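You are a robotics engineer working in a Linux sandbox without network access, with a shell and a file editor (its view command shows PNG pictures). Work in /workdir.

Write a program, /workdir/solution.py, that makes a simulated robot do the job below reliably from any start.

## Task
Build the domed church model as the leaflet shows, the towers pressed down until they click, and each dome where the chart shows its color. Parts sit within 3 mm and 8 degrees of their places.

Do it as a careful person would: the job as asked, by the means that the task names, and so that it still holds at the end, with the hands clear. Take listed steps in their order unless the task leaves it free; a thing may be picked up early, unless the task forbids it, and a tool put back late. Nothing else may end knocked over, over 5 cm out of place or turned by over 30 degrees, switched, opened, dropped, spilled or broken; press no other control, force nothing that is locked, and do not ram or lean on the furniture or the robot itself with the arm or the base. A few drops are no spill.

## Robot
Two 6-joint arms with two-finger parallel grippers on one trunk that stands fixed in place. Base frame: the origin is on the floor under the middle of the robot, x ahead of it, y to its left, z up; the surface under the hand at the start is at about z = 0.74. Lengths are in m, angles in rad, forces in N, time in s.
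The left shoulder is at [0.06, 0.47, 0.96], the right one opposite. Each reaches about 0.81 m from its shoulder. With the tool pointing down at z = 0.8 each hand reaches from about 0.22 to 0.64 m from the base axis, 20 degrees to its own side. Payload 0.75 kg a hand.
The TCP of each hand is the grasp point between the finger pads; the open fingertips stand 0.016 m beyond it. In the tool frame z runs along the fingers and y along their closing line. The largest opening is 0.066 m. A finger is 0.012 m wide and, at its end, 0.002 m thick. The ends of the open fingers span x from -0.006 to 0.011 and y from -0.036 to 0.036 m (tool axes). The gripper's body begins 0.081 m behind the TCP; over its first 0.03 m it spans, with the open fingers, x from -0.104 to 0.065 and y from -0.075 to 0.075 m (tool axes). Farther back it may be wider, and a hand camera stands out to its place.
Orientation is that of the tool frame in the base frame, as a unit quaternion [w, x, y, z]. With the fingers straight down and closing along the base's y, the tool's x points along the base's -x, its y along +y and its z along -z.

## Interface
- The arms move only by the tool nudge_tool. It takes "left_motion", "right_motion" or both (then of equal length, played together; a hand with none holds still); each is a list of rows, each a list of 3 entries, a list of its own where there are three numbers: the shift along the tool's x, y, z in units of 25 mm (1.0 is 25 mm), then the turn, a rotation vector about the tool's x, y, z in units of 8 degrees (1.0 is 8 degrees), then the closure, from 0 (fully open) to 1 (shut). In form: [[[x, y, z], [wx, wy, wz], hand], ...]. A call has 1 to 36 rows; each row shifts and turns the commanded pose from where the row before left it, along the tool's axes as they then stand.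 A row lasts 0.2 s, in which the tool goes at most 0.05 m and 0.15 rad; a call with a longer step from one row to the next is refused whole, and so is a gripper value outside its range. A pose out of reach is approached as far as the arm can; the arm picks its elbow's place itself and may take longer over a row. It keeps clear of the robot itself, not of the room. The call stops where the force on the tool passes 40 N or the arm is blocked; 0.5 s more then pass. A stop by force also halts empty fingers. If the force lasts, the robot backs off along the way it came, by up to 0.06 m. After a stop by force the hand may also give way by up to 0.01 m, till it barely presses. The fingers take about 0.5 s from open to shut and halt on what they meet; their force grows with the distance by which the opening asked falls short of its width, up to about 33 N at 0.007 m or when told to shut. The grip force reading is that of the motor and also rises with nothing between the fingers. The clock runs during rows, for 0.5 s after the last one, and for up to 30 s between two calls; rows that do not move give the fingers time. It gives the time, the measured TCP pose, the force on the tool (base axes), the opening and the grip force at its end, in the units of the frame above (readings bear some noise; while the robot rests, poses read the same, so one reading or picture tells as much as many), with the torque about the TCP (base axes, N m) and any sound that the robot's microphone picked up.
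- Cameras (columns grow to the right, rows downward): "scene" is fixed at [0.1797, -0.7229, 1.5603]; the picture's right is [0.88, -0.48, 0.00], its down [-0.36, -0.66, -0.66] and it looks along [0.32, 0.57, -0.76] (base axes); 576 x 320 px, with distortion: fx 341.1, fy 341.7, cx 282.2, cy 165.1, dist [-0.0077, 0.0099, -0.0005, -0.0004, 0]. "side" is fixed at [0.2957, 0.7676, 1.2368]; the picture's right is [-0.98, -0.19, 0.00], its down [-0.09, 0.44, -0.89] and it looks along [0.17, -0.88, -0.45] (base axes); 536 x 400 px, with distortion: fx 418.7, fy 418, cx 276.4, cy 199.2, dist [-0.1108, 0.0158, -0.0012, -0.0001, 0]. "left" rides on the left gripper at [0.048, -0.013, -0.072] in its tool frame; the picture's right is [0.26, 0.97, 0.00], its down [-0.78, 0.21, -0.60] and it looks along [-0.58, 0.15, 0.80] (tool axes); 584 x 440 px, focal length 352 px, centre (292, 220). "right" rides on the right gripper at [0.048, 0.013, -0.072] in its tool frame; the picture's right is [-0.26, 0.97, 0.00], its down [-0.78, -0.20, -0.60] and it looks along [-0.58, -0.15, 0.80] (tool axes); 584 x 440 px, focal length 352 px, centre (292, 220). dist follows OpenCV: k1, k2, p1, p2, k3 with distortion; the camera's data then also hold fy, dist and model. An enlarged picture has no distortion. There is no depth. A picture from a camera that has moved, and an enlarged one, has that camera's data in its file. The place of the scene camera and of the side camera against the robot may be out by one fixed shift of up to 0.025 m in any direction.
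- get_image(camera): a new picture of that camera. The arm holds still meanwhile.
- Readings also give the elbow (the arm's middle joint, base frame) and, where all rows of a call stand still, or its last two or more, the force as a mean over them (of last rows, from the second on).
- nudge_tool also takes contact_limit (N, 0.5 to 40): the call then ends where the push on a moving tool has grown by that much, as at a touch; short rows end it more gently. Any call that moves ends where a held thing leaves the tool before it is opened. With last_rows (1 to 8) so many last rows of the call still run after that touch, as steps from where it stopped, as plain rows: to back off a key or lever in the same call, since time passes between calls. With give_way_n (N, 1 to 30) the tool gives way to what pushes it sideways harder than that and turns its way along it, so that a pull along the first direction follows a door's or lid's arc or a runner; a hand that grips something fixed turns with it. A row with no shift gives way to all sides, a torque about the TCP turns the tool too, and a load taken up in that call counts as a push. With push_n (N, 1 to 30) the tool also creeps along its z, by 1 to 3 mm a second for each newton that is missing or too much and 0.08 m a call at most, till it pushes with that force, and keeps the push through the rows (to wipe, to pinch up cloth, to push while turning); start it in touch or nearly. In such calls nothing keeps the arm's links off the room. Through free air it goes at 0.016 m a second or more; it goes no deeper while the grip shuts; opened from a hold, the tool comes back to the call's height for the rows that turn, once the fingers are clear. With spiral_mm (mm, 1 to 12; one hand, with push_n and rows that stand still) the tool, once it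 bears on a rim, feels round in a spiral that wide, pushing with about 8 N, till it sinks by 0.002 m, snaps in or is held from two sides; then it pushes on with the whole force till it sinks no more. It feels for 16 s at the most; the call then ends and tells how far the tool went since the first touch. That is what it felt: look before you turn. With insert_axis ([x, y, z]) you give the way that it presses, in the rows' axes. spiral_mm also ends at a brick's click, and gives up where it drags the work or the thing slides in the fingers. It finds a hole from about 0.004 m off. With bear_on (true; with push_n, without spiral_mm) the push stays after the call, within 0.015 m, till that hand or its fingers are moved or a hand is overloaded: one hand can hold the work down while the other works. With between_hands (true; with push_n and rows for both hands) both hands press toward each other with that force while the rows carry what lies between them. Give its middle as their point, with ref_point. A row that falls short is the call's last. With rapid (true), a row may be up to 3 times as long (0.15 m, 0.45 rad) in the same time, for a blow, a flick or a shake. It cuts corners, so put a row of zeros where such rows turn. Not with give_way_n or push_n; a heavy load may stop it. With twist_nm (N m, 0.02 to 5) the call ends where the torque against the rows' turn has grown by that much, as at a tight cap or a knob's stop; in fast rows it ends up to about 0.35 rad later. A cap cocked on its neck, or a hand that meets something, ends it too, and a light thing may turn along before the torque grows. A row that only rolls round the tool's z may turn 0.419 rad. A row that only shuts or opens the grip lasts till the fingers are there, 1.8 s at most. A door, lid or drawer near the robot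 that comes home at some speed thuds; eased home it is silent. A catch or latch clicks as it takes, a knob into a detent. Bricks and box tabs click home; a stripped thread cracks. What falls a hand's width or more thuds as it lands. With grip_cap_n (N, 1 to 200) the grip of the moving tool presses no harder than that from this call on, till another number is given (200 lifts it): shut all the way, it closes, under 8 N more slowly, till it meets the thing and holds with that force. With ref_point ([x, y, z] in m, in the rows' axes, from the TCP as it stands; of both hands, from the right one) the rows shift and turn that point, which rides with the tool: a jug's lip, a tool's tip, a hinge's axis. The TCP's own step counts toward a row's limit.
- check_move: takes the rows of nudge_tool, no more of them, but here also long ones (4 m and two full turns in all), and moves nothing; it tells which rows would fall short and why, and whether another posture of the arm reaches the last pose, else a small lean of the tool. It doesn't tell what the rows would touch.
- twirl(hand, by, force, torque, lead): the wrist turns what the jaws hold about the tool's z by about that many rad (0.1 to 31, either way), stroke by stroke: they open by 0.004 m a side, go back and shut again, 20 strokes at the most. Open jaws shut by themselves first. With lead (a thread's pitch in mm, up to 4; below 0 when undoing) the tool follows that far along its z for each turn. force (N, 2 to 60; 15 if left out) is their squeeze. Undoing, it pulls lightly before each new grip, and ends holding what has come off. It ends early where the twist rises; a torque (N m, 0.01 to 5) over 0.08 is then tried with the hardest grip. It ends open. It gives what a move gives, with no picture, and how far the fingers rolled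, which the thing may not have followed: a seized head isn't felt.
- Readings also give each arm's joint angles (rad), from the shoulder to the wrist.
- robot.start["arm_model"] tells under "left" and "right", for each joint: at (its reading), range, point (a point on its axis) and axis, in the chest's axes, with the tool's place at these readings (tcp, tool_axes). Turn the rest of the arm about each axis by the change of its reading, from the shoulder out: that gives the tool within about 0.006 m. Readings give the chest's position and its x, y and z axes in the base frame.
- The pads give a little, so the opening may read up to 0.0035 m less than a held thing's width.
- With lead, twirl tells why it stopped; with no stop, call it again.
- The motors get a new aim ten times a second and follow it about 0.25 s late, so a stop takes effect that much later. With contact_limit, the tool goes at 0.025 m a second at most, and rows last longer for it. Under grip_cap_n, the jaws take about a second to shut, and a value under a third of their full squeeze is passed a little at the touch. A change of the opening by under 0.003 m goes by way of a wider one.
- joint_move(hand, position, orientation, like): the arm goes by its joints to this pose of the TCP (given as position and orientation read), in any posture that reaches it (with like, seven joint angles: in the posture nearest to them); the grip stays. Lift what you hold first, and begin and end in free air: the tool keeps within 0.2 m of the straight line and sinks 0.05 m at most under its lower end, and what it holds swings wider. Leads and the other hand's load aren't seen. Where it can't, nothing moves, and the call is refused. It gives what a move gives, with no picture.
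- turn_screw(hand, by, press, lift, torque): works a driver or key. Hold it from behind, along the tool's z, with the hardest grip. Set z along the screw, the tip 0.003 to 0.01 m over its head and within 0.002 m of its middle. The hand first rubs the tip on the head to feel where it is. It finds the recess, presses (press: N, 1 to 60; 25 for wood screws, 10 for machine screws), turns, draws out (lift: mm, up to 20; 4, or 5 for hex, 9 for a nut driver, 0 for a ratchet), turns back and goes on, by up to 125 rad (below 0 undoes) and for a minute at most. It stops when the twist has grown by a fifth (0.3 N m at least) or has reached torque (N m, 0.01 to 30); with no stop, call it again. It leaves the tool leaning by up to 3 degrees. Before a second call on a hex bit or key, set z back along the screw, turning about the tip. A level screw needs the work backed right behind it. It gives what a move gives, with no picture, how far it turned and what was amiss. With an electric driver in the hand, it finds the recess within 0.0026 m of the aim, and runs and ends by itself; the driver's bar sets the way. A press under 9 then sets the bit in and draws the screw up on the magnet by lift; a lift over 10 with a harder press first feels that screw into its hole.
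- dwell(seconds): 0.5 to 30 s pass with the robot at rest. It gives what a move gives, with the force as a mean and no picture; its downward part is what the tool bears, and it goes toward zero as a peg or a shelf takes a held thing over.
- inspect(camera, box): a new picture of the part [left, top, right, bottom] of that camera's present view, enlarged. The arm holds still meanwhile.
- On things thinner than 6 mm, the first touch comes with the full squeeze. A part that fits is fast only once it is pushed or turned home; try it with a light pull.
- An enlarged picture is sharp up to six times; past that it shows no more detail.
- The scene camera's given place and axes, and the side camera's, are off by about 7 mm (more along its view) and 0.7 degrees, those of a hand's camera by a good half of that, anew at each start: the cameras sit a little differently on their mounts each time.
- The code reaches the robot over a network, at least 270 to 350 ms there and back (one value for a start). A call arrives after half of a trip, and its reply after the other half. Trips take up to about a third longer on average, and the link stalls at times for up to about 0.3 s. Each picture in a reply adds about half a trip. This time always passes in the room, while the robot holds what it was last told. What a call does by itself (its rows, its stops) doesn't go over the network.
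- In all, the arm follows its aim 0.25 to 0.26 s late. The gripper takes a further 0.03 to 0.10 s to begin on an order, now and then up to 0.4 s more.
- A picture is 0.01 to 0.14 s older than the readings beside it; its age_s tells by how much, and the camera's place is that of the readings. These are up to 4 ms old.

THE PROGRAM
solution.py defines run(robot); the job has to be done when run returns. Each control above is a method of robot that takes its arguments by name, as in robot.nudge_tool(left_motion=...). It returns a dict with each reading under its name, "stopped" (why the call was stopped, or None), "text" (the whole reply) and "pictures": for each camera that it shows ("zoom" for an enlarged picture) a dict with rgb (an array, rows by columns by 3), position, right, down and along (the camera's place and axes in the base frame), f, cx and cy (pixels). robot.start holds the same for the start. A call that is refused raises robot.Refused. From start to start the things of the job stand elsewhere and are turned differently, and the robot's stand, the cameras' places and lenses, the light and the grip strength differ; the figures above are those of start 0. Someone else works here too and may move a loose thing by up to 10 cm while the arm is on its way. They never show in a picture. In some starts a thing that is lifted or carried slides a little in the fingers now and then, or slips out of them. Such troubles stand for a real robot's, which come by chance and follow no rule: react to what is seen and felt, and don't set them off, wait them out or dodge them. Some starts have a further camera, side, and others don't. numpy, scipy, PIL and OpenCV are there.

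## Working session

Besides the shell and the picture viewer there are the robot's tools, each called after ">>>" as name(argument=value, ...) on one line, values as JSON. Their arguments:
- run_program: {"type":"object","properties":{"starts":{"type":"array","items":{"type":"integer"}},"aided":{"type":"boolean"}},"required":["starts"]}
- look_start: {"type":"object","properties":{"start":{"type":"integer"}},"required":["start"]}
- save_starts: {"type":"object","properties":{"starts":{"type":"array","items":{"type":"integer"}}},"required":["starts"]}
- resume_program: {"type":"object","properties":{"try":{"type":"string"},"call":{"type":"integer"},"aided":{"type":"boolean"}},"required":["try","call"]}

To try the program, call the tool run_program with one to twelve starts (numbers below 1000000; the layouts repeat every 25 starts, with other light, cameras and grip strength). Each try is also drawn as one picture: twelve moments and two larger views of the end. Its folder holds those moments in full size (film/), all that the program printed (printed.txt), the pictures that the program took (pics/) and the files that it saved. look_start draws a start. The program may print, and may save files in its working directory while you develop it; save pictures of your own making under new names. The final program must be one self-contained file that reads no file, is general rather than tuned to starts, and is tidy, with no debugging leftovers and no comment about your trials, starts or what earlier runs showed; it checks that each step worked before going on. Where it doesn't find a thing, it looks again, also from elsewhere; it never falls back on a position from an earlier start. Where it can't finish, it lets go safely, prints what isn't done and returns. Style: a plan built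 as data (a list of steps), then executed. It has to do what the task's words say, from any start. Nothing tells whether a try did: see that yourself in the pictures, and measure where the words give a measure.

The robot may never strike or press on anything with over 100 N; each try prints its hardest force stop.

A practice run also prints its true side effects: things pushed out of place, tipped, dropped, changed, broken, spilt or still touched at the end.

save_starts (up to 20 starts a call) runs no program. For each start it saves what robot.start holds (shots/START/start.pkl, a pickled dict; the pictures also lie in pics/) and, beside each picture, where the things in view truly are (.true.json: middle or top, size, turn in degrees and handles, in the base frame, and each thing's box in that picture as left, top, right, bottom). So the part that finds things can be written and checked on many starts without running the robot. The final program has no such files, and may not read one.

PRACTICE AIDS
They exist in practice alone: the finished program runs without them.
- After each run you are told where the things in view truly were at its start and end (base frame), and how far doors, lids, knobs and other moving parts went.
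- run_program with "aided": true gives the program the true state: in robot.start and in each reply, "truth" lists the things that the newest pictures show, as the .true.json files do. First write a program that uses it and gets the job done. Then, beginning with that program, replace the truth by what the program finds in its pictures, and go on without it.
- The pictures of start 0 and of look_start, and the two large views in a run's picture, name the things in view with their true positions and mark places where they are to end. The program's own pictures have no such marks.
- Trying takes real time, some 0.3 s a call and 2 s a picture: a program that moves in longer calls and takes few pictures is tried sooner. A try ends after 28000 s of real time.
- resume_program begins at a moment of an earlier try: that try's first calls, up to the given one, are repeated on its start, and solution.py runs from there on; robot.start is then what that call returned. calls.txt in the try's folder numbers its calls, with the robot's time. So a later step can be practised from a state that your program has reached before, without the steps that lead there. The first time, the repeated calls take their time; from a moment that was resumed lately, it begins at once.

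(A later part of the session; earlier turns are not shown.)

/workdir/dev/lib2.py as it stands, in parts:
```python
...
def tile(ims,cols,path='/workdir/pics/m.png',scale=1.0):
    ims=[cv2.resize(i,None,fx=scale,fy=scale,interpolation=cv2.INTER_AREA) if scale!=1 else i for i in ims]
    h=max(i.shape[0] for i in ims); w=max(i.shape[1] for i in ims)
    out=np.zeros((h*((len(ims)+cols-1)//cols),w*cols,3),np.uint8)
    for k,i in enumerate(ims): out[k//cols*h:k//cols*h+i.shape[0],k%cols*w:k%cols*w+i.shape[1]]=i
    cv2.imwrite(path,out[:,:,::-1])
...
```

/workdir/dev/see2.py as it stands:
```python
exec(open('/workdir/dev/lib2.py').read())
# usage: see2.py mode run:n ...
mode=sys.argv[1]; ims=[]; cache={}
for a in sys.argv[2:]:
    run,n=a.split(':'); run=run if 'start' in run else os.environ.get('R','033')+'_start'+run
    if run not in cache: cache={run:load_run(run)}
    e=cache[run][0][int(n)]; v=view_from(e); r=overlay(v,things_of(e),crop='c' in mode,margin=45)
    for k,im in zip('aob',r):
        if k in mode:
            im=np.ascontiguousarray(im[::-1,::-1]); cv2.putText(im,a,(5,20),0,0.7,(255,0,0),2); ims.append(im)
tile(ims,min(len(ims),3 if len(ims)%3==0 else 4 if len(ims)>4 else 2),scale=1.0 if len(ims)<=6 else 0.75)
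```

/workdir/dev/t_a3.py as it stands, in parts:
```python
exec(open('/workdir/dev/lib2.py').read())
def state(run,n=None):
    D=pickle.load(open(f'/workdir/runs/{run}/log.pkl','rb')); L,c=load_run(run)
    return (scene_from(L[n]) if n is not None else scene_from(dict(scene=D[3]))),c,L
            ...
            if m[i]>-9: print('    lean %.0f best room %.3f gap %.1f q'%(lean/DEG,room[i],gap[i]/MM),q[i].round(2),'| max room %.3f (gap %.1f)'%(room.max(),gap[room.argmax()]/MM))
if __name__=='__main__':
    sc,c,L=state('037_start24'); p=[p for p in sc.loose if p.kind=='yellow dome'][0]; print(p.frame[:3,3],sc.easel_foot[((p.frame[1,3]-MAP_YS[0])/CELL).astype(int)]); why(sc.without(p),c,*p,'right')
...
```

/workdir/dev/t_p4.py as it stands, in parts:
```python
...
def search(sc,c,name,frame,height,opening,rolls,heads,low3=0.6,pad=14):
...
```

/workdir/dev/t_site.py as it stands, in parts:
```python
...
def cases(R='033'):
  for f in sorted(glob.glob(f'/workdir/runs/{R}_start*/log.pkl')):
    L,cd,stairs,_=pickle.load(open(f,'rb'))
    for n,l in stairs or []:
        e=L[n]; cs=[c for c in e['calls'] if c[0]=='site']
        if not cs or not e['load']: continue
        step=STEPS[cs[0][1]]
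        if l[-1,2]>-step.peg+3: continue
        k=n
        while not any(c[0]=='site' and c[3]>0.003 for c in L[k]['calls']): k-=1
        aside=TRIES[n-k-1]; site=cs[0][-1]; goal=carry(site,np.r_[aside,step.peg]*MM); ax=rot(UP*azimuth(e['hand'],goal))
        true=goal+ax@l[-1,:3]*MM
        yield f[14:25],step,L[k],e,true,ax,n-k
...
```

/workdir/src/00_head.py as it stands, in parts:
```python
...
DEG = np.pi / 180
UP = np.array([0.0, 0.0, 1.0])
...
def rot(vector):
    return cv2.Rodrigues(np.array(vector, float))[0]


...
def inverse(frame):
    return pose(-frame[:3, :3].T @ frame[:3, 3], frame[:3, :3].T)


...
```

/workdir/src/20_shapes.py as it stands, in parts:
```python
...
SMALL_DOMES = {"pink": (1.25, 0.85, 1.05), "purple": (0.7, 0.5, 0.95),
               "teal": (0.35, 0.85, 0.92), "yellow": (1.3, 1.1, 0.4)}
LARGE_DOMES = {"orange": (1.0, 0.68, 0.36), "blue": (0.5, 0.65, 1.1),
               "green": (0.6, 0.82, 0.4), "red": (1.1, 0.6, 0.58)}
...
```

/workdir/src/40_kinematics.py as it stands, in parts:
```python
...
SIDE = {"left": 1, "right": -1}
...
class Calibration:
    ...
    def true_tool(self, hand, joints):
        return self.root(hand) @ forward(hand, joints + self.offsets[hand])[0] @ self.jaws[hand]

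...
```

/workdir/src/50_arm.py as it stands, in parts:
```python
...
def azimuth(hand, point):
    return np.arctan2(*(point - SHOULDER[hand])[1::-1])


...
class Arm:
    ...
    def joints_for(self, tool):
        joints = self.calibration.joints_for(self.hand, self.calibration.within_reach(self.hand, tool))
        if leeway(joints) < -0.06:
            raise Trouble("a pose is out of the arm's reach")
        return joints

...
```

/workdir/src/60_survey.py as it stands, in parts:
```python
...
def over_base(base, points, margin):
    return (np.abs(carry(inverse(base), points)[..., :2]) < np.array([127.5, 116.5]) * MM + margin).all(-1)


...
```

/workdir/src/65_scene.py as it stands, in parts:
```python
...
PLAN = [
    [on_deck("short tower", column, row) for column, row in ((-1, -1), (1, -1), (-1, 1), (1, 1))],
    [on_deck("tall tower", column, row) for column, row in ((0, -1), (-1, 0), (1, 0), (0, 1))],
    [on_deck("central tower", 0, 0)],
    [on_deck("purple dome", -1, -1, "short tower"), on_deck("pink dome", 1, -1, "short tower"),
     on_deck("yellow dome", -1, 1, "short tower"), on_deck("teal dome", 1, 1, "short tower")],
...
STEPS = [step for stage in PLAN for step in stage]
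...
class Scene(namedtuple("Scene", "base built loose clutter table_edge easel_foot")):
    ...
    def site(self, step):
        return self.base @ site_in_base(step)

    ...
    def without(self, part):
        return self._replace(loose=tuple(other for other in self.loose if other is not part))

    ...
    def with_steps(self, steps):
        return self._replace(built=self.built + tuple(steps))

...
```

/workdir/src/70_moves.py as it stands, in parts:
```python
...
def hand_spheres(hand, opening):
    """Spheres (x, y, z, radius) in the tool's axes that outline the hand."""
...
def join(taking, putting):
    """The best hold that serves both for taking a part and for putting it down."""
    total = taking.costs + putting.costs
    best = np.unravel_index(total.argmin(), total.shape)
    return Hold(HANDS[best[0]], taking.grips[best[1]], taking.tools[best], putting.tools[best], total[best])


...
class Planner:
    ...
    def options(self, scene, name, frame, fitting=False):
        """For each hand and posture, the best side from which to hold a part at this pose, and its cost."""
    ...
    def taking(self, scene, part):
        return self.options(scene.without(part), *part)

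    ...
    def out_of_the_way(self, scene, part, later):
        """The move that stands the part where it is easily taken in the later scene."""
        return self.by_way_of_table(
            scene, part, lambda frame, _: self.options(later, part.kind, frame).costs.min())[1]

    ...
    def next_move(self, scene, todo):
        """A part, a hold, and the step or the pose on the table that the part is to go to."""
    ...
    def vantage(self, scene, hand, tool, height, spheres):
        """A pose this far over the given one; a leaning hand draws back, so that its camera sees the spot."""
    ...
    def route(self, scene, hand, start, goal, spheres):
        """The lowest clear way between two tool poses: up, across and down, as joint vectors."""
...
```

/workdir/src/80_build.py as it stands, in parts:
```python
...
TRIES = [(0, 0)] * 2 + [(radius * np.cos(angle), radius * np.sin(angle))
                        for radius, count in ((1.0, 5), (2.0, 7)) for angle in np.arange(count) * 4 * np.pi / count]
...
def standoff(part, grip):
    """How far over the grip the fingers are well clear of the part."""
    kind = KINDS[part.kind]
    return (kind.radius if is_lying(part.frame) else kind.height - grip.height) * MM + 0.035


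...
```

View /workdir/pics/m.png

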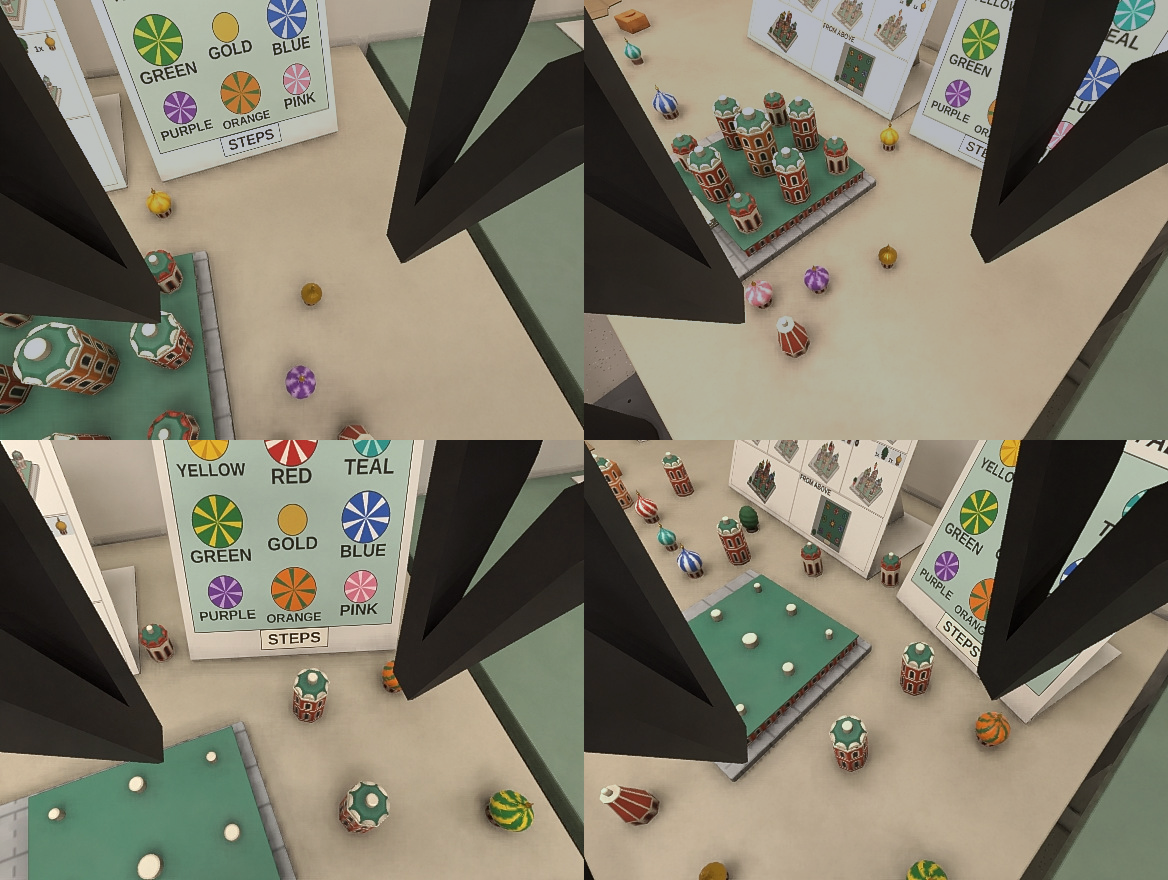

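```bash
cd /workdir; python - <<'E'
import re,glob
for f in sorted(glob.glob('runs/037_start*/trace.txt')):
    L=open(f).read().split('\n'); i=0
    for i,l in enumerate(L):
        if 'MOUNT' in l:
            j=i+1
            while j<len(L) and not re.search('PICK|TROUBLE|STOCK',L[j]): j+=1
            D=[x for x in L[i:j] if 'descend' in x]
            if len(D)>=5:
                pk=[x for x in L[:i] if 'PICK' in x][-1]
                ns=[re.search(r'#(\d+)',x)[1] for x in L[i:j] if ' load ' in x]
                print(f[9:-10],l[5:50],re.search(r'\] (.*) cost',pk)[1],'#%s-%s'%(ns[0],ns[-1]))
                print('     ',' '.join('(%s,%s>%s,%s|%s)'%re.search(r'land r(\S+) t(\S+) \| end r(\S+) t(\S+) z(\S+)',x).groups() for x in D))
E
```

```text
start12 MOUNT red dome [ 544. -116.  842.] right  lean 15/0 (15/0) #166-171
      (-0.1,1.0>0.7,-0.4|-0.3) (-0.1,-0.6>0.7,-0.4|-0.8) (0.1,1.0>0.9,0.1|-0.2) (0.1,-0.7>-0.2,-0.5|-0.7) (0.8,-0.1>1.3,0.4|-7.0)
start12 MOUNT green dome [468. -54. 842.] right  lean 10/0 (10/0) #175-180
      (1.3,-0.2>1.3,-0.2|1.8) (0.6,0.5>0.6,0.5|1.0) (0.0,-0.1>0.2,0.6|0.0) (1.2,1.0>1.2,1.0|2.5) (-0.4,0.3>0.6,-0.1|-6.4)
start13 MOUNT tall tower [ 479. -150.  774.] right  lean 40/0 (40/0) #62-73
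      (0.6,1.4>-0.2,-0.1|-2.4) (-2.1,-0.8>-0.2,0.5|-3.2) (-1.3,-0.6>-0.7,1.5|-3.1) (-1.0,0.1>0.8,-0.3|-2.2) (-2.9,-0.2>1.6,0.0|-3.3) (-0.5,-0.1>1.2,0.1|-1.3) (-0.8,-0.0>1.1,-0.5|-2.1) (-0.9,-0.9>2.4,0.2|-0.8) (-1.6,0.6>1.7,-0.3|-1.3) (-1.5,-0.7>0.9,0.2|-1.8) (-2.0,0.3>0.6,1.0|-12.0)
start18 MOUNT short tower [565.  39. 774.] left  lean 25/0 (25/0) #18-28
      (0.9,-0.5>0.8,-0.3|-1.8) (-0.5,-0.8>0.6,-0.1|-1.9) (-1.2,-0.0>1.4,0.8|-1.9) (-0.7,-0.2>0.2,-0.3|-1.2) (0.6,0.2>1.7,0.2|-1.8) (0.4,-0.1>1.0,0.3|-1.1) (0.1,-0.4>1.0,-0.5|-1.6) (0.5,-0.1>0.8,1.4|-2.4) (0.6,0.6>2.0,0.3|0.4) (-0.0,-0.2>-0.6,-2.3|-11.6)
start18 MOUNT orange dome [495.  43. 842.] right  lean 30/0 (30/0) #142-148
      (0.1,-0.5>0.6,0.2|-1.8) (1.2,0.0>1.3,0.1|0.2) (-0.5,-0.5>2.0,-0.3|0.4) (1.9,0.1>1.9,0.1|0.7) (-1.0,-0.2>0.3,-0.7|-1.1) (-0.4,-0.6>0.6,0.7|-7.7)
start20 MOUNT pink dome [643.  -7. 820.] left  lean 55/0 (55/0) #87-99
      (-0.2,-0.3>3.9,-0.4|-2.3) (1.1,-0.3>2.4,-0.2|-0.6) (0.2,0.1>1.6,-0.1|-1.8) (-0.2,-0.3>1.5,-0.2|-0.3) (-0.9,1.2>2.3,0.5|-0.9) (-0.4,0.9>-0.1,1.0|-2.5) (0.1,0.2>2.1,0.1|-0.5) (0.4,0.2>0.2,-0.3|-2.3) (0.3,-0.8>1.9,-0.5|-0.9) (0.2,-0.1>2.6,-0.3|-0.7) (-0.1,1.5>2.1,0.2|-0.5) (-0.4,-0.0>0.3,1.0|-9.9)
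start20 MOUNT blue dome [573.  -9. 842.] right  lean 35/0 (35/0) #122-131
      (0.2,0.2>1.8,0.7|-0.7) (-0.1,-1.1>0.1,0.2|-1.8) (-0.1,0.5>-0.1,-0.6|-1.7) (-0.3,0.2>1.4,0.2|-2.1) (0.4,-0.1>0.6,-0.1|-1.1) (-0.1,-1.3>0.5,-0.4|-1.9) (-0.4,0.1>0.6,0.2|-1.0) (-0.5,0.1>0.5,-1.3|-1.1) (-0.3,0.0>1.4,0.2|-8.9)
start20 MOUNT orange dome [646. -77. 842.] right  lean 40/0 (40/0) #151-165
      (-0.8,-0.6>0.8,-0.5|-1.3) (-0.6,0.4>0.4,0.5|-1.0) (0.6,-0.4>1.0,-0.4|-0.4) (-0.6,0.7>0.3,0.7|-1.6) (0.2,-0.5>0.5,-0.5|0.5) (-0.8,-0.5>0.8,-0.8|-1.2) (0.9,0.8>1.9,0.5|0.5) (1.2,0.2>2.0,0.2|0.3) (0.9,-0.2>1.9,-0.3|-0.1) (2.0,-1.4>2.0,-1.4|1.5) (2.3,0.6>2.3,0.6|1.8) (1.3,-0.1>1.9,-0.0|-0.0) (0.7,-0.0>2.1,0.1|1.0) (-0.5,-0.5>2.2,-0.6|0.2)
start20 MOUNT orange dome [646. -77. 841.] right  lean 40/0 (40/0) #185-194
      (0.2,1.0>1.0,0.2|-1.0) (-0.2,-0.1>0.6,0.1|-0.8) (0.5,-0.1>2.9,0.4|0.3) (-0.1,-0.0>1.3,1.0|-0.7) (0.4,-1.2>1.5,-0.8|0.4) (1.6,-0.1>1.9,-0.2|1.5) (0.6,0.2>1.8,0.6|1.3) (0.6,0.2>2.7,1.1|0.6) (-1.1,-0.3>0.5,0.2|-7.5)
start21 MOUNT short tower [452. -15. 774.] left  lean 15/0 (15/0) #38-48
      (-1.0,0.4>0.0,0.3|-1.0) (0.9,0.3>0.8,0.4|-0.4) (1.8,-0.8>1.8,-0.8|1.5) (-1.1,0.1>-0.4,0.1|-1.6) (0.3,-0.0>0.2,0.4|0.2) (-0.4,0.1>-0.3,-0.6|-0.4) (-1.5,0.6>0.7,0.6|-0.8) (0.7,-0.0>0.7,-0.0|1.3) (-1.3,0.6>0.4,-1.6|-0.5) (0.4,-0.4>0.8,1.0|-10.2)
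start21 MOUNT tall tower [522. -16. 774.] left  lean 30/0 (30/0) #57-64
      (0.1,0.4>0.3,0.1|-0.7) (0.5,-0.2>0.3,-0.5|-0.4) (-1.4,-0.4>-1.4,-0.3|-1.2) (0.5,0.7>0.9,0.1|0.4) (0.4,-0.1>0.3,0.5|-1.0) (-1.2,0.3>-0.9,-0.7|-1.1) (-0.6,-0.0>0.5,-0.1|-10.7)
start21 MOUNT tall tower [591. -86. 774.] right  lean 25/0 (25/0) #71-76
      (0.0,-0.3>1.8,0.2|-1.1) (0.0,0.6>1.5,0.1|-0.7) (-1.6,0.8>0.8,0.0|-0.8) (-2.1,-0.1>-0.3,-0.4|-2.2) (0.3,0.5>0.1,-0.1|-11.1)
start21 MOUNT yellow dome [593. -17. 820.] right  lean 40/0 (40/0) #101-106
      (-0.9,1.0>1.0,-0.4|-2.1) (-0.1,0.6>0.3,0.3|-2.3) (-0.2,0.9>1.1,0.4|-2.9) (-0.5,-0.2>1.3,-0.4|-0.8) (-0.5,-1.0>0.9,-0.1|-9.3)
start21 MOUNT red dome [592. -87. 842.] right  lean 25/0 (25/0) #158-163
      (-0.1,0.3>0.6,-0.1|-1.6) (0.5,0.2>1.3,0.2|-0.8) (-0.3,0.3>0.2,0.9|-1.9) (0.2,-0.5>0.3,-0.6|-1.2) (0.9,-0.7>0.9,0.2|-8.5)
start4 MOUNT red dome [595.  16. 842.] left  lean 40/0 (40/0) #97-111
      (-0.0,0.3>0.3,0.2|-0.2) (-1.1,0.5>1.0,0.4|-0.5) (-0.2,0.3>2.0,0.6|0.6) (0.8,0.8>1.9,0.7|0.7) (-0.3,0.4>0.7,0.3|-0.0) (0.8,0.0>1.3,-0.3|0.6) (0.5,-0.2>1.2,-0.2|-0.3) (-0.7,0.6>-0.3,0.9|0.7) (0.9,-0.2>1.7,-0.5|1.0) (0.1,0.3>0.9,0.1|-1.5) (-0.7,-0.2>2.1,-0.6|0.8) (0.6,0.9>1.5,0.3|0.9) (0.4,0.4>2.3,0.2|0.7) (0.9,-0.9>1.6,-0.3|0.7)
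start4 MOUNT red dome [595.  14. 842.] left  lean 40/0 (40/0) #131-138
      (-0.0,0.6>1.1,0.6|-0.4) (1.2,0.6>0.4,0.5|-1.1) (0.4,0.2>1.0,0.3|-0.5) (0.1,0.3>0.3,0.0|-1.9) (-0.3,0.9>0.5,1.1|-1.6) (-0.9,-0.9>0.1,-0.7|-0.6) (0.0,0.0>0.3,0.2|-7.8)
start4 MOUNT blue dome [525. -54. 842.] left  lean 40/0 (40/0) #142-149
      (-0.4,-0.3>0.4,-0.7|-1.2) (0.2,0.2>1.2,0.1|-1.2) (-0.3,0.4>0.5,0.5|-0.4) (0.0,0.0>1.2,-0.5|-0.5) (-0.2,-0.7>0.5,0.8|-1.8) (-1.1,0.1>0.9,-0.6|-2.1) (0.4,-0.6>1.2,0.3|-9.2)
start9 MOUNT tall tower [553.  51. 774.] left  lean 25/0 (25/0) #53-58
      (-0.3,0.3>1.0,0.7|-1.2) (-0.8,0.3>2.3,0.3|-2.1) (0.8,-0.4>0.6,0.8|-0.8) (-0.4,-0.0>-0.4,-0.0|-0.1) (0.3,-0.7>1.2,-0.0|-11.5)
start9 MOUNT purple dome [623.  47. 820.] left  lean 40/0 (40/0) #83-88
      (-0.5,-0.2>1.7,-0.1|-1.9) (0.2,-0.9>1.1,0.4|-2.3) (-0.9,-0.0>2.3,0.8|-2.2) (0.1,0.9>2.7,0.2|-0.9) (-1.3,-0.3>0.2,-0.1|-9.6)
start9 MOUNT blue dome [479. -13. 842.] left  lean 25/0 (25/0) #129-140
      (0.4,0.2>0.1,0.1|-0.7) (0.5,0.2>0.2,0.1|-0.7) (-0.2,-0.4>0.9,0.6|-0.1) (-1.1,0.9>1.5,-0.7|-2.0) (0.0,-0.1>1.3,-0.2|-1.4) (0.6,0.2>2.4,0.4|0.4) (-0.1,-0.3>0.7,-0.4|-0.9) (-0.1,0.0>1.5,1.7|-1.3) (-0.1,-0.5>3.2,-0.9|0.3) (-0.1,0.4>2.5,0.4|0.6) (0.0,0.1>0.8,0.6|-8.3)
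```

```bash
cd /workdir; cat > dev/t_b1.py <<'E'
exec(open('/workdir/dev/lib2.py').read())
cls=lambda k:'small' if k.split()[0] in SMALL_DOMES else 'large' if k.split()[0] in LARGE_DOMES else k.split()[0]
def gather(R):
    out=[]
    for f in sorted(glob.glob(f'/workdir/runs/{R}_start*/log.pkl')):
        D=pickle.load(open(f,'rb')); L=D[0]; k=0; last=None
        for n,l in D[2]:
            e=L[n]; c=[c for c in e['calls'] if c[0]=='site']; ld=[c for c in e['calls'] if c[0]=='load']
            if not c or not ld: last=None; continue
            c=c[0]; k=k+1 if last==(c[1],n-1) else 0; last=(c[1],n); step=STEPS[c[1]]; site=c[-1]
            tool=e['frame']@inverse(e['mount']); az=rot(UP*azimuth(e['hand'],site[:3,3]))
            off=site[:3,:3]@np.r_[TRIES[k],0]+tool[:3,2]*(1,1,0)*1.2
            lean=np.arccos(-tool[2,2])/DEG*(1 if tool[2,0]<0 else -1)
            head=np.arctan2(-tool[0,1],tool[1,1]); H=rot(UP*head); sg=np.array([1,SIDE[e['hand']],1])
            i=np.argmax(l[:,2]<0.7) if (l[:,2]<0.7).any() else -1
            cv=lambda p:(H.T@(az@np.r_[p[:2],0]+off)*sg)[:2]
            ok=l[-1,2]<-4; j=np.argmax(l[:,2]<-3.5)
            out.append(dict(run=f.split('/')[-2],n=n,kind=cls(step.kind),lean=lean,k=k,land=cv(l[i]),end=cv(l[-1]),ok=ok,z=l[-1,2],inn=cv(l[j]),hand=e['hand']))
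    return out
if __name__=='__main__':
    O=sum([gather(r) for r in sys.argv[1:]],[])
    ims=[]
    for kind in ('short','tall','central','small','large'):
        for lo,hi in ((-60,12),(12,27),(27,70)):
            S=[o for o in O if o['kind']==kind and lo<=o['lean']<hi]; im=np.full((250,260,3),255,np.uint8); P=lambda p:(int(130+p[0]*26),int(125-p[1]*26))
            for r in (1,2,3): cv2.circle(im,P((0,0)),26*r,(210,210,210))
            for o in S:
                if o['ok']: cv2.circle(im,P(o['land']),3,(0,160,0),-1); cv2.circle(im,P(o['end']),2,(0,0,255),1)
                else: cv2.line(im,P(o['land']),P(o['end']),(255,150,150)); cv2.circle(im,P(o['land']),2,(255,0,0),-1)
            cv2.putText(im,f'{kind} {lo}..{hi}',(3,14),0,.5,(0,0,0)); ims.append(im)
            G=[o for o in S if o['ok']]
            if G: print(kind,lo,hi,len(G),'first ok %d/%d'%(sum(o['ok'] for o in S if o['k']==0),sum(o['k']==0 for o in S)),'land',np.mean([o['land'] for o in G],0).round(1),'end',np.mean([o['end'] for o in G],0).round(1),'sd',np.std([o['end'] for o in G],0).round(1))
    tile([ims[c*3+r] for r in range(3) for c in range(5)],5)
E
python dev/t_b1.py 037
```

```text
short -60 12 19 first ok 16/19 land [-0.2 -0. ] end [ 0.1 -0. ] sd [0.4 0.2]
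short 12 27 10 first ok 4/11 land [-0.1 -0. ] end [0.3 0.1] sd [0.6 0.1]
short 27 70 11 first ok 6/10 land [0.3 0.3] end [1.  0.1] sd [0.9 0.2]
tall -60 12 17 first ok 16/17 land [-0.2 -0. ] end [0. 0.] sd [0.3 0.2]
tall 12 27 12 first ok 3/14 land [0.2 0.1] end [0.1 0. ] sd [0.4 0.4]
tall 27 70 11 first ok 4/9 land [-0.5  0.1] end [0.7 0.1] sd [0.9 0.2]
central -60 12 4 first ok 3/4 land [ 0.3 -0. ] end [0.1 0.1] sd [0.3 0.2]
central 12 27 4 first ok 4/4 land [ 0.4 -0.1] end [0.8 0.1] sd [0.3 0.2]
central 27 70 2 first ok 1/2 land [ 0.7 -0.3] end [2.  0.1] sd [0.2 0.1]
small -60 12 18 first ok 15/18 land [-0.  -0.1] end [0.2 0. ] sd [0.4 0.1]
small 12 27 9 first ok 5/9 land [ 0.1 -0.1] end [0.6 0.3] sd [0.5 0.2]
small 27 70 9 first ok 4/9 land [-0.4  0.1] end [0.6 0.1] sd [0.5 0.2]
large -60 12 14 first ok 12/14 land [-0.1 -0. ] end [ 0.1 -0.2] sd [0.4 0.3]
large 12 27 14 first ok 6/15 land [-0.1  0.2] end [ 0.4 -0.2] sd [0.5 0.1]
large 27 70 8 first ok 1/9 land [-0.6 -0.1] end [ 0.3 -0. ] sd [0.6 0.2]
```

View /workdir/pics/m.png

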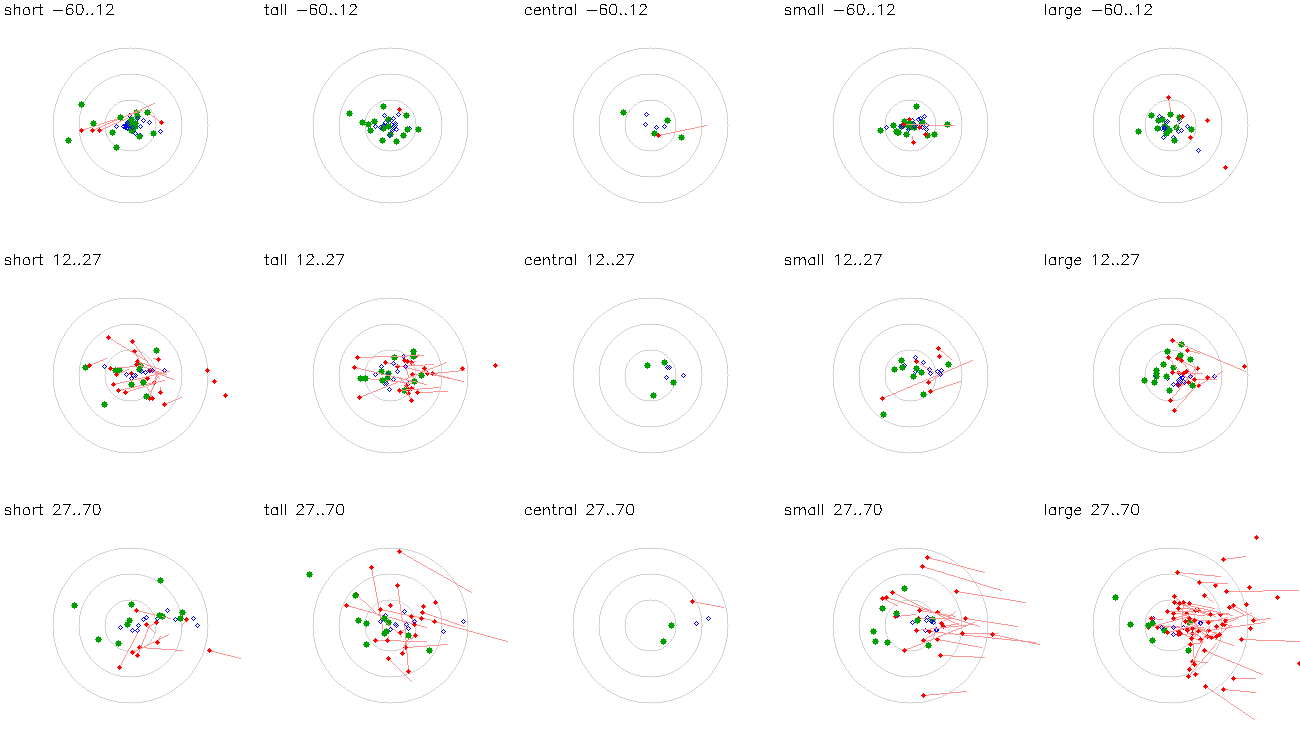

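```bash
cd /workdir; cat > dev/t_b2.py <<'E'
__name__='x'; exec(open('/workdir/dev/t_b1.py').read())
from scipy.optimize import minimize
O=sum([gather(r) for r in sys.argv[1:]],[])
for kinds in (['short'],['tall'],['central','tent'],['short','tall','central','tent'],['small'],['large'],['small','large','gold'],['tree']):
    S=[o for o in O if o['kind'] in kinds]; X=np.array([o['land'] for o in S]); y=np.array([o['ok'] for o in S]); s=np.sin(np.array([o['lean'] for o in S])*DEG)
    def nll(p):
        d=np.hypot((X[:,0]-p[0]-p[1]*s)/np.exp(p[5]),X[:,1]-p[2]); z=p[3]-p[4]*np.abs(s)-1.5*d
        return np.sum(np.logaddexp(0,z)-y*z)+0.5*(p[0]**2+p[1]**2/4+p[2]**2+p[5]**2*2)
    r=minimize(nll,np.r_[0,0,0,2,1,0.]); print(kinds,len(S),'r0 %.2f r/sin %.2f t %.2f logit %.1f -%.1f*sin aniso %.2f'%(*r.x[:5],np.exp(r.x[5])))
E
python dev/t_b2.py 037 038; R=037 python dev/see2.py ao 9:158 18:167 20:226 18:109
```

```text
Traceback (most recent call last):
  File "/workdir/dev/t_b2.py", line 3, in <module>
    O=sum([gather(r) for r in sys.argv[1:]],[])
           ~~~~~~^^^
  File "<string>", line 7, in gather
TypeError: 'NoneType' object is not iterable
```

View /workdir/pics/m.png

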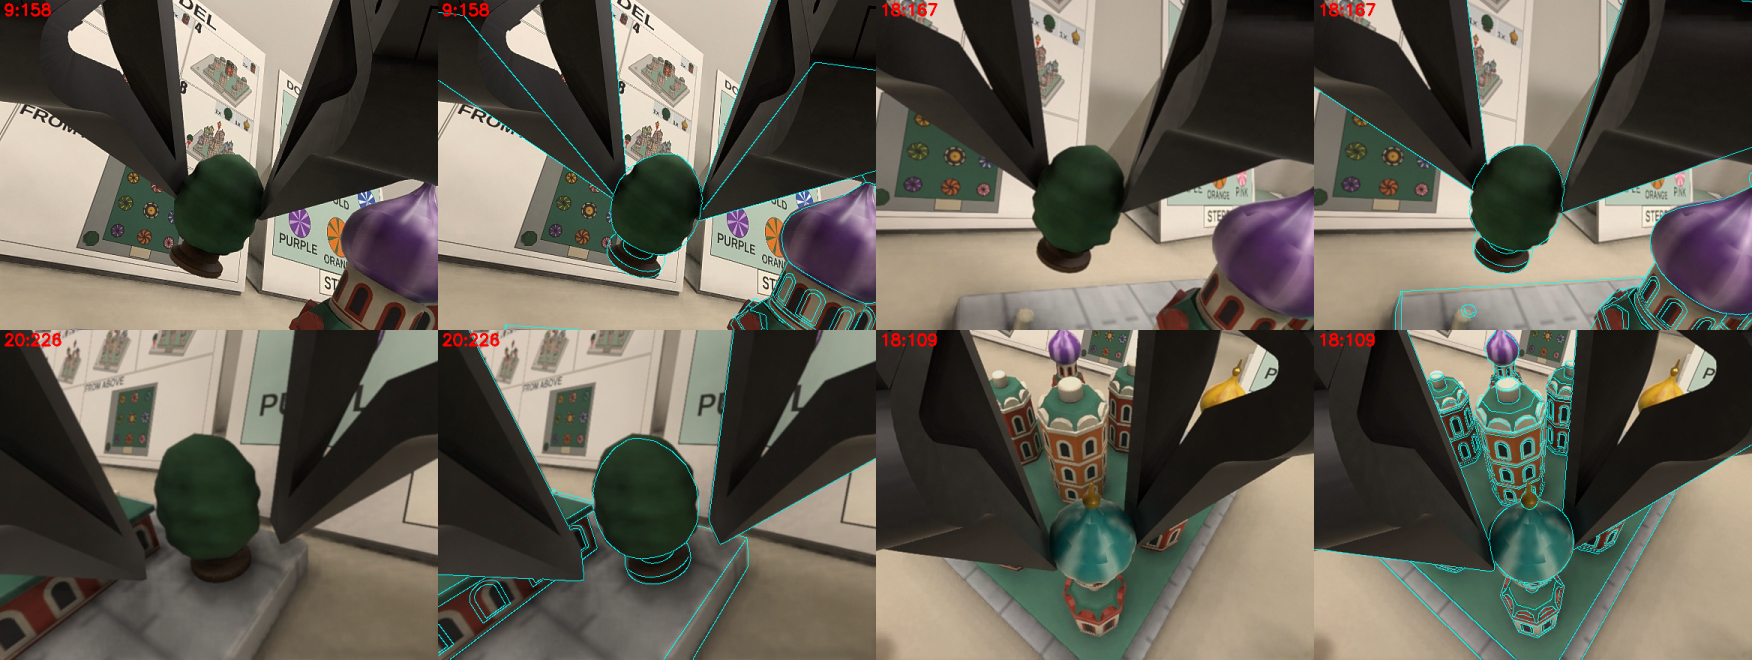

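```bash
cd /workdir; sed -i 's/for n,l in D\[2\]:/for n,l in D[2] or []:/' dev/t_b1.py; python dev/t_b2.py 037 038; python - <<'E'
import re,glob,numpy as np
S=[];Ld=[];Pt=[]
for f in glob.glob('/workdir/runs/03[78]_start*/trace.txt'):
    k=''
    for l in open(f):
        if 'PICK' in l: k=' '.join(l.split()[2:4])
        if m:=re.search(r'#(\d+) site .* s(\S+) n(\d+)',l): S.append((float(m[2]),int(m[3]),k[:6],f[14:26],m[1]))
        if m:=re.search(r'#(\d+) load .* s(\S+) w',l): Ld.append((float(m[2]),k[:6],f[14:26],m[1]))
        if m:=re.search(r'#(\d+) part .* s(\S+) u(\S+)',l): Pt.append((float(m[2]),float(m[3]),k[:6],f[14:26],m[1]))
print(len(S),sorted(S)[:14]); print(sorted(Ld)[:14]); print(sorted(Pt)[:10]); print(sorted(Pt,key=lambda p:-p[1])[:6])
E
```

```text
['short'] 90 r0 -0.28 r/sin -0.16 t 0.21 logit 1.6 -0.9*sin aniso 1.76
['tall'] 89 r0 -0.36 r/sin -1.06 t 0.03 logit 2.7 -2.9*sin aniso 1.11
['central', 'tent'] 24 r0 0.82 r/sin -1.57 t -0.18 logit 3.4 --0.4*sin aniso 0.63
['short', 'tall', 'central', 'tent'] 203 r0 -0.16 r/sin -0.87 t 0.05 logit 2.0 -1.5*sin aniso 1.57
['small'] 69 r0 -0.60 r/sin -1.04 t -0.16 logit 2.8 -1.9*sin aniso 1.13
['large'] 129 r0 -0.63 r/sin -2.06 t -0.06 logit 3.7 -1.1*sin aniso 0.65
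['small', 'large', 'gold'] 206 r0 -0.68 r/sin -1.60 t -0.04 logit 3.1 -1.6*sin aniso 0.92
['tree'] 16 r0 -0.92 r/sin -0.91 t -0.05 logit 3.1 --0.6*sin aniso 0.73
819 [(0.16, 900, 'orange', '037_start20/', '195'), (0.18, 900, 'blue d', '037_start20/', '132'), (0.18, 900, 'pink d', '037_start20/', '100'), (0.23, 900, 'blue d', '037_start4/t', '150'), (0.23, 900, 'centra', '037_start20/', '84'), (0.23, 900, 'orange', '037_start18/', '149'), (0.23, 900, 'short ', '037_start20/', '35'), (0.24, 900, 'short ', '037_start18/', '45'), (0.25, 720, 'short ', '037_start10/', '35'), (0.25, 900, 'short ', '037_start24/', '23'), (0.25, 900, 'tent s', '037_start10/', '139'), (0.25, 900, 'tree [', '037_start18/', '188'), (0.26, 296, 'orange', '037_start20/', '165'), (0.26, 342, 'orange', '037_start20/', '164')]
[(0.0, 'short ', '037_start12/', '56'), (0.07, 'teal d', '037_start18/', '109'), (0.09, 'teal d', '037_start18/', '108'), (0.12, 'orange', '037_start13/', '130'), (0.13, 'orange', '037_start13/', '129'), (0.13, 'red do', '037_start20/', '206'), (0.14, 'red do', '037_start12/', '163'), (0.15, 'yellow', '037_start20/', '118'), (0.16, 'red do', '037_start18/', '158'), (0.16, 'red do', '037_start20/', '208'), (0.16, 'yellow', '037_start20/', '117'), (0.17, 'blue d', '037_start10/', '127'), (0.17, 'orange', '037_start12/', '192'), (0.17, 'orange', '037_start21/', '172')]
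[(0.1, 0.36, 'red do', '037_start20/', '202'), (0.16, 0.27, 'pink d', '037_start13/', '98'), (0.17, 0.24, 'pink d', '037_start13/', '99'), (0.17, 0.25, 'pink d', '037_start13/', '100'), (0.17, 0.26, 'orange', '037_start10/', '130'), (0.18, 0.15, 'purple', '037_start20/', '102'), (0.18, 0.28, 'orange', '037_start12/', '191'), (0.19, 0.22, 'red do', '037_start20/', '201'), (0.19, 0.3, 'red do', '037_start20/', '205'), (0.2, 0.28, 'pink d', '037_start21/', '144')]
[(0.35, 0.61, 'tall t', '037_start10/', '50'), (0.36, 0.51, 'tall t', '037_start10/', '65'), (0.37, 0.5, 'tall t', '037_start10/', '47'), (0.37, 0.48, 'centra', '037_start20/', '78'), (0.35, 0.47, 'short ', '037_start21/', '17'), (0.35, 0.46, 'pink d', '037_start9/t', '96')]
```

```bash
cd /workdir; cat > dev/t_a5.py <<'E'
__name__='x'; exec(open('/workdir/dev/t_a3.py').read())
sc,c,L=state('037_start24',16); P=Planner(c)
p=[p for p in sc.loose if p.kind=='yellow dome'][0]
print('now',P.taking(sc,p).costs.min())
for k in range(3):
    later=sc.with_steps(sum(PLAN[:k+1],[]))._replace(loose=()); print(k,P.options(later,*p).costs.min())
print(over_base(sc.base,p.frame[:3,3],0.12), P.out_of_the_way(sc,p,sc.without(p).with_steps(PLAN[0])))
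sc,c,L=state('037_start20',132); P=Planner(c); todo=[s for s in PLAN[4] if s not in sc.built]; m=P.next_move(sc,todo); print(m.part.kind,m.hold.hand,m.hold.cost)
a=m.part.frame@m.hold.take; va=P.vantage(sc.without(m.part),m.hold.hand,a,standoff(m.part,m.hold.grip),hand_spheres(m.hold.hand,0.05)); print(va[:3,3],c.joints_for('right',a),c.joints_for('right',va))
for leg in P.route(sc,'right',c.true_tool('right',L[132]['joints']+(0,-.1,0,0,.1,0)),va,hand_spheres('right',.05)): print(np.c_[leg,[c.true_tool('right',q)[:3,3] for q in leg]])
E
python dev/t_a5.py; grep PICK runs/037_start24/trace.txt | cut -c1-90
```

```text
now inf
0 inf
1 inf
2 inf
True None
orange dome right 3.363552442696724
[ 0.299 -0.501  0.845] [-0.386  0.394  2.505  1.134  0.771 -2.777] [-0.623  0.13   2.458  0.736  1.016 -2.503]
[[ 0.778  0.79   0.934 -0.227  0.728  0.242  0.566 -0.02   0.934]
 [ 0.778  0.783  0.913 -0.222  0.757  0.236  0.566 -0.02   0.945]
 [ 0.78   0.654  1.147 -0.245  0.653  0.266  0.543 -0.04   0.945]
 [ 0.782  0.546  1.337 -0.269  0.573  0.296  0.521 -0.06   0.945]]
[[-0.771 -0.341  2.503  0.548  1.407 -2.29   0.24  -0.494  0.945]]
[[-0.69  -0.255  2.427  0.584  1.359 -2.242  0.27  -0.497  0.945]
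 [-0.625 -0.17   2.344  0.611  1.324 -2.199  0.299 -0.501  0.945]
 [-0.624 -0.136  2.367  0.621  1.28  -2.237  0.299 -0.501  0.93 ]
 [-0.624 -0.099  2.389  0.634  1.235 -2.276  0.299 -0.501  0.916]
 [-0.624 -0.059  2.408  0.649  1.19  -2.318  0.299 -0.501  0.902]
 [-0.624 -0.016  2.424  0.667  1.145 -2.361  0.299 -0.501  0.887]
 [-0.624  0.03   2.438  0.687  1.101 -2.406  0.299 -0.501  0.873]
 [-0.623  0.079  2.449  0.71   1.058 -2.453  0.299 -0.501  0.859]
 [-0.623  0.13   2.458  0.736  1.016 -2.503  0.299 -0.501  0.845]]
  89 PICK short tower  [669.  46.] left TIP lean 55/0 (55/0) cost 4.7
 234 PICK short tower  [ 530. -473.] right  lean 40/0 (40/0) cost 3.1
 364 PICK short tower  [ 506. -367.] right  lean 15/0 (15/0) cost 1.0
 444 PICK short tower  [345.  77.] right  lean 15/0 (15/0) cost 1.0
 537 PICK short tower  [ 312. -212.] right  lean -0/0 (-0/0) cost 0.2
 615 PICK tall tower  [ 678. -211.] right  lean 30/0 (30/0) cost 2.3
 718 PICK tall tower  [ 696. -281.] right  lean 25/0 (25/0) cost 1.7
 829 PICK tall tower  [592. 346.] left  lean -0/0 (-0/0) cost 0.0
 911 PICK tall tower  [311.  81.] right  lean 10/0 (10/0) cost 0.6
1014 PICK tall tower  [531. 270.] left  lean -0/0 (-0/0) cost 0.0
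1088 PICK tall tower  [311.  81.] right  lean 10/0 (10/0) cost 0.6
1211 PICK central tower  [344. 174.] left  lean -0/0 (-0/0) cost 0.0
1281 PICK central tower  [311.  79.] right  lean 15/0 (15/0) cost 0.9
```

```bash
cd /workdir; ls runs/037_start20/film; python - <<'E'
import cv2
a=cv2.imread('/workdir/runs/037_start20/film.png'); print(a.shape); cv2.imwrite('/workdir/pics/m.png',a)
E
```

```text
00_0s.png
01_81s.png
02_198s.png
03_494s.png
04_838s.png
05_1150s.png
06_1577s.png
07_2149s.png
08_2784s.png
09_3422s.png
10_3992s.png
11_4613s.png
(1000, 1280, 3)
```

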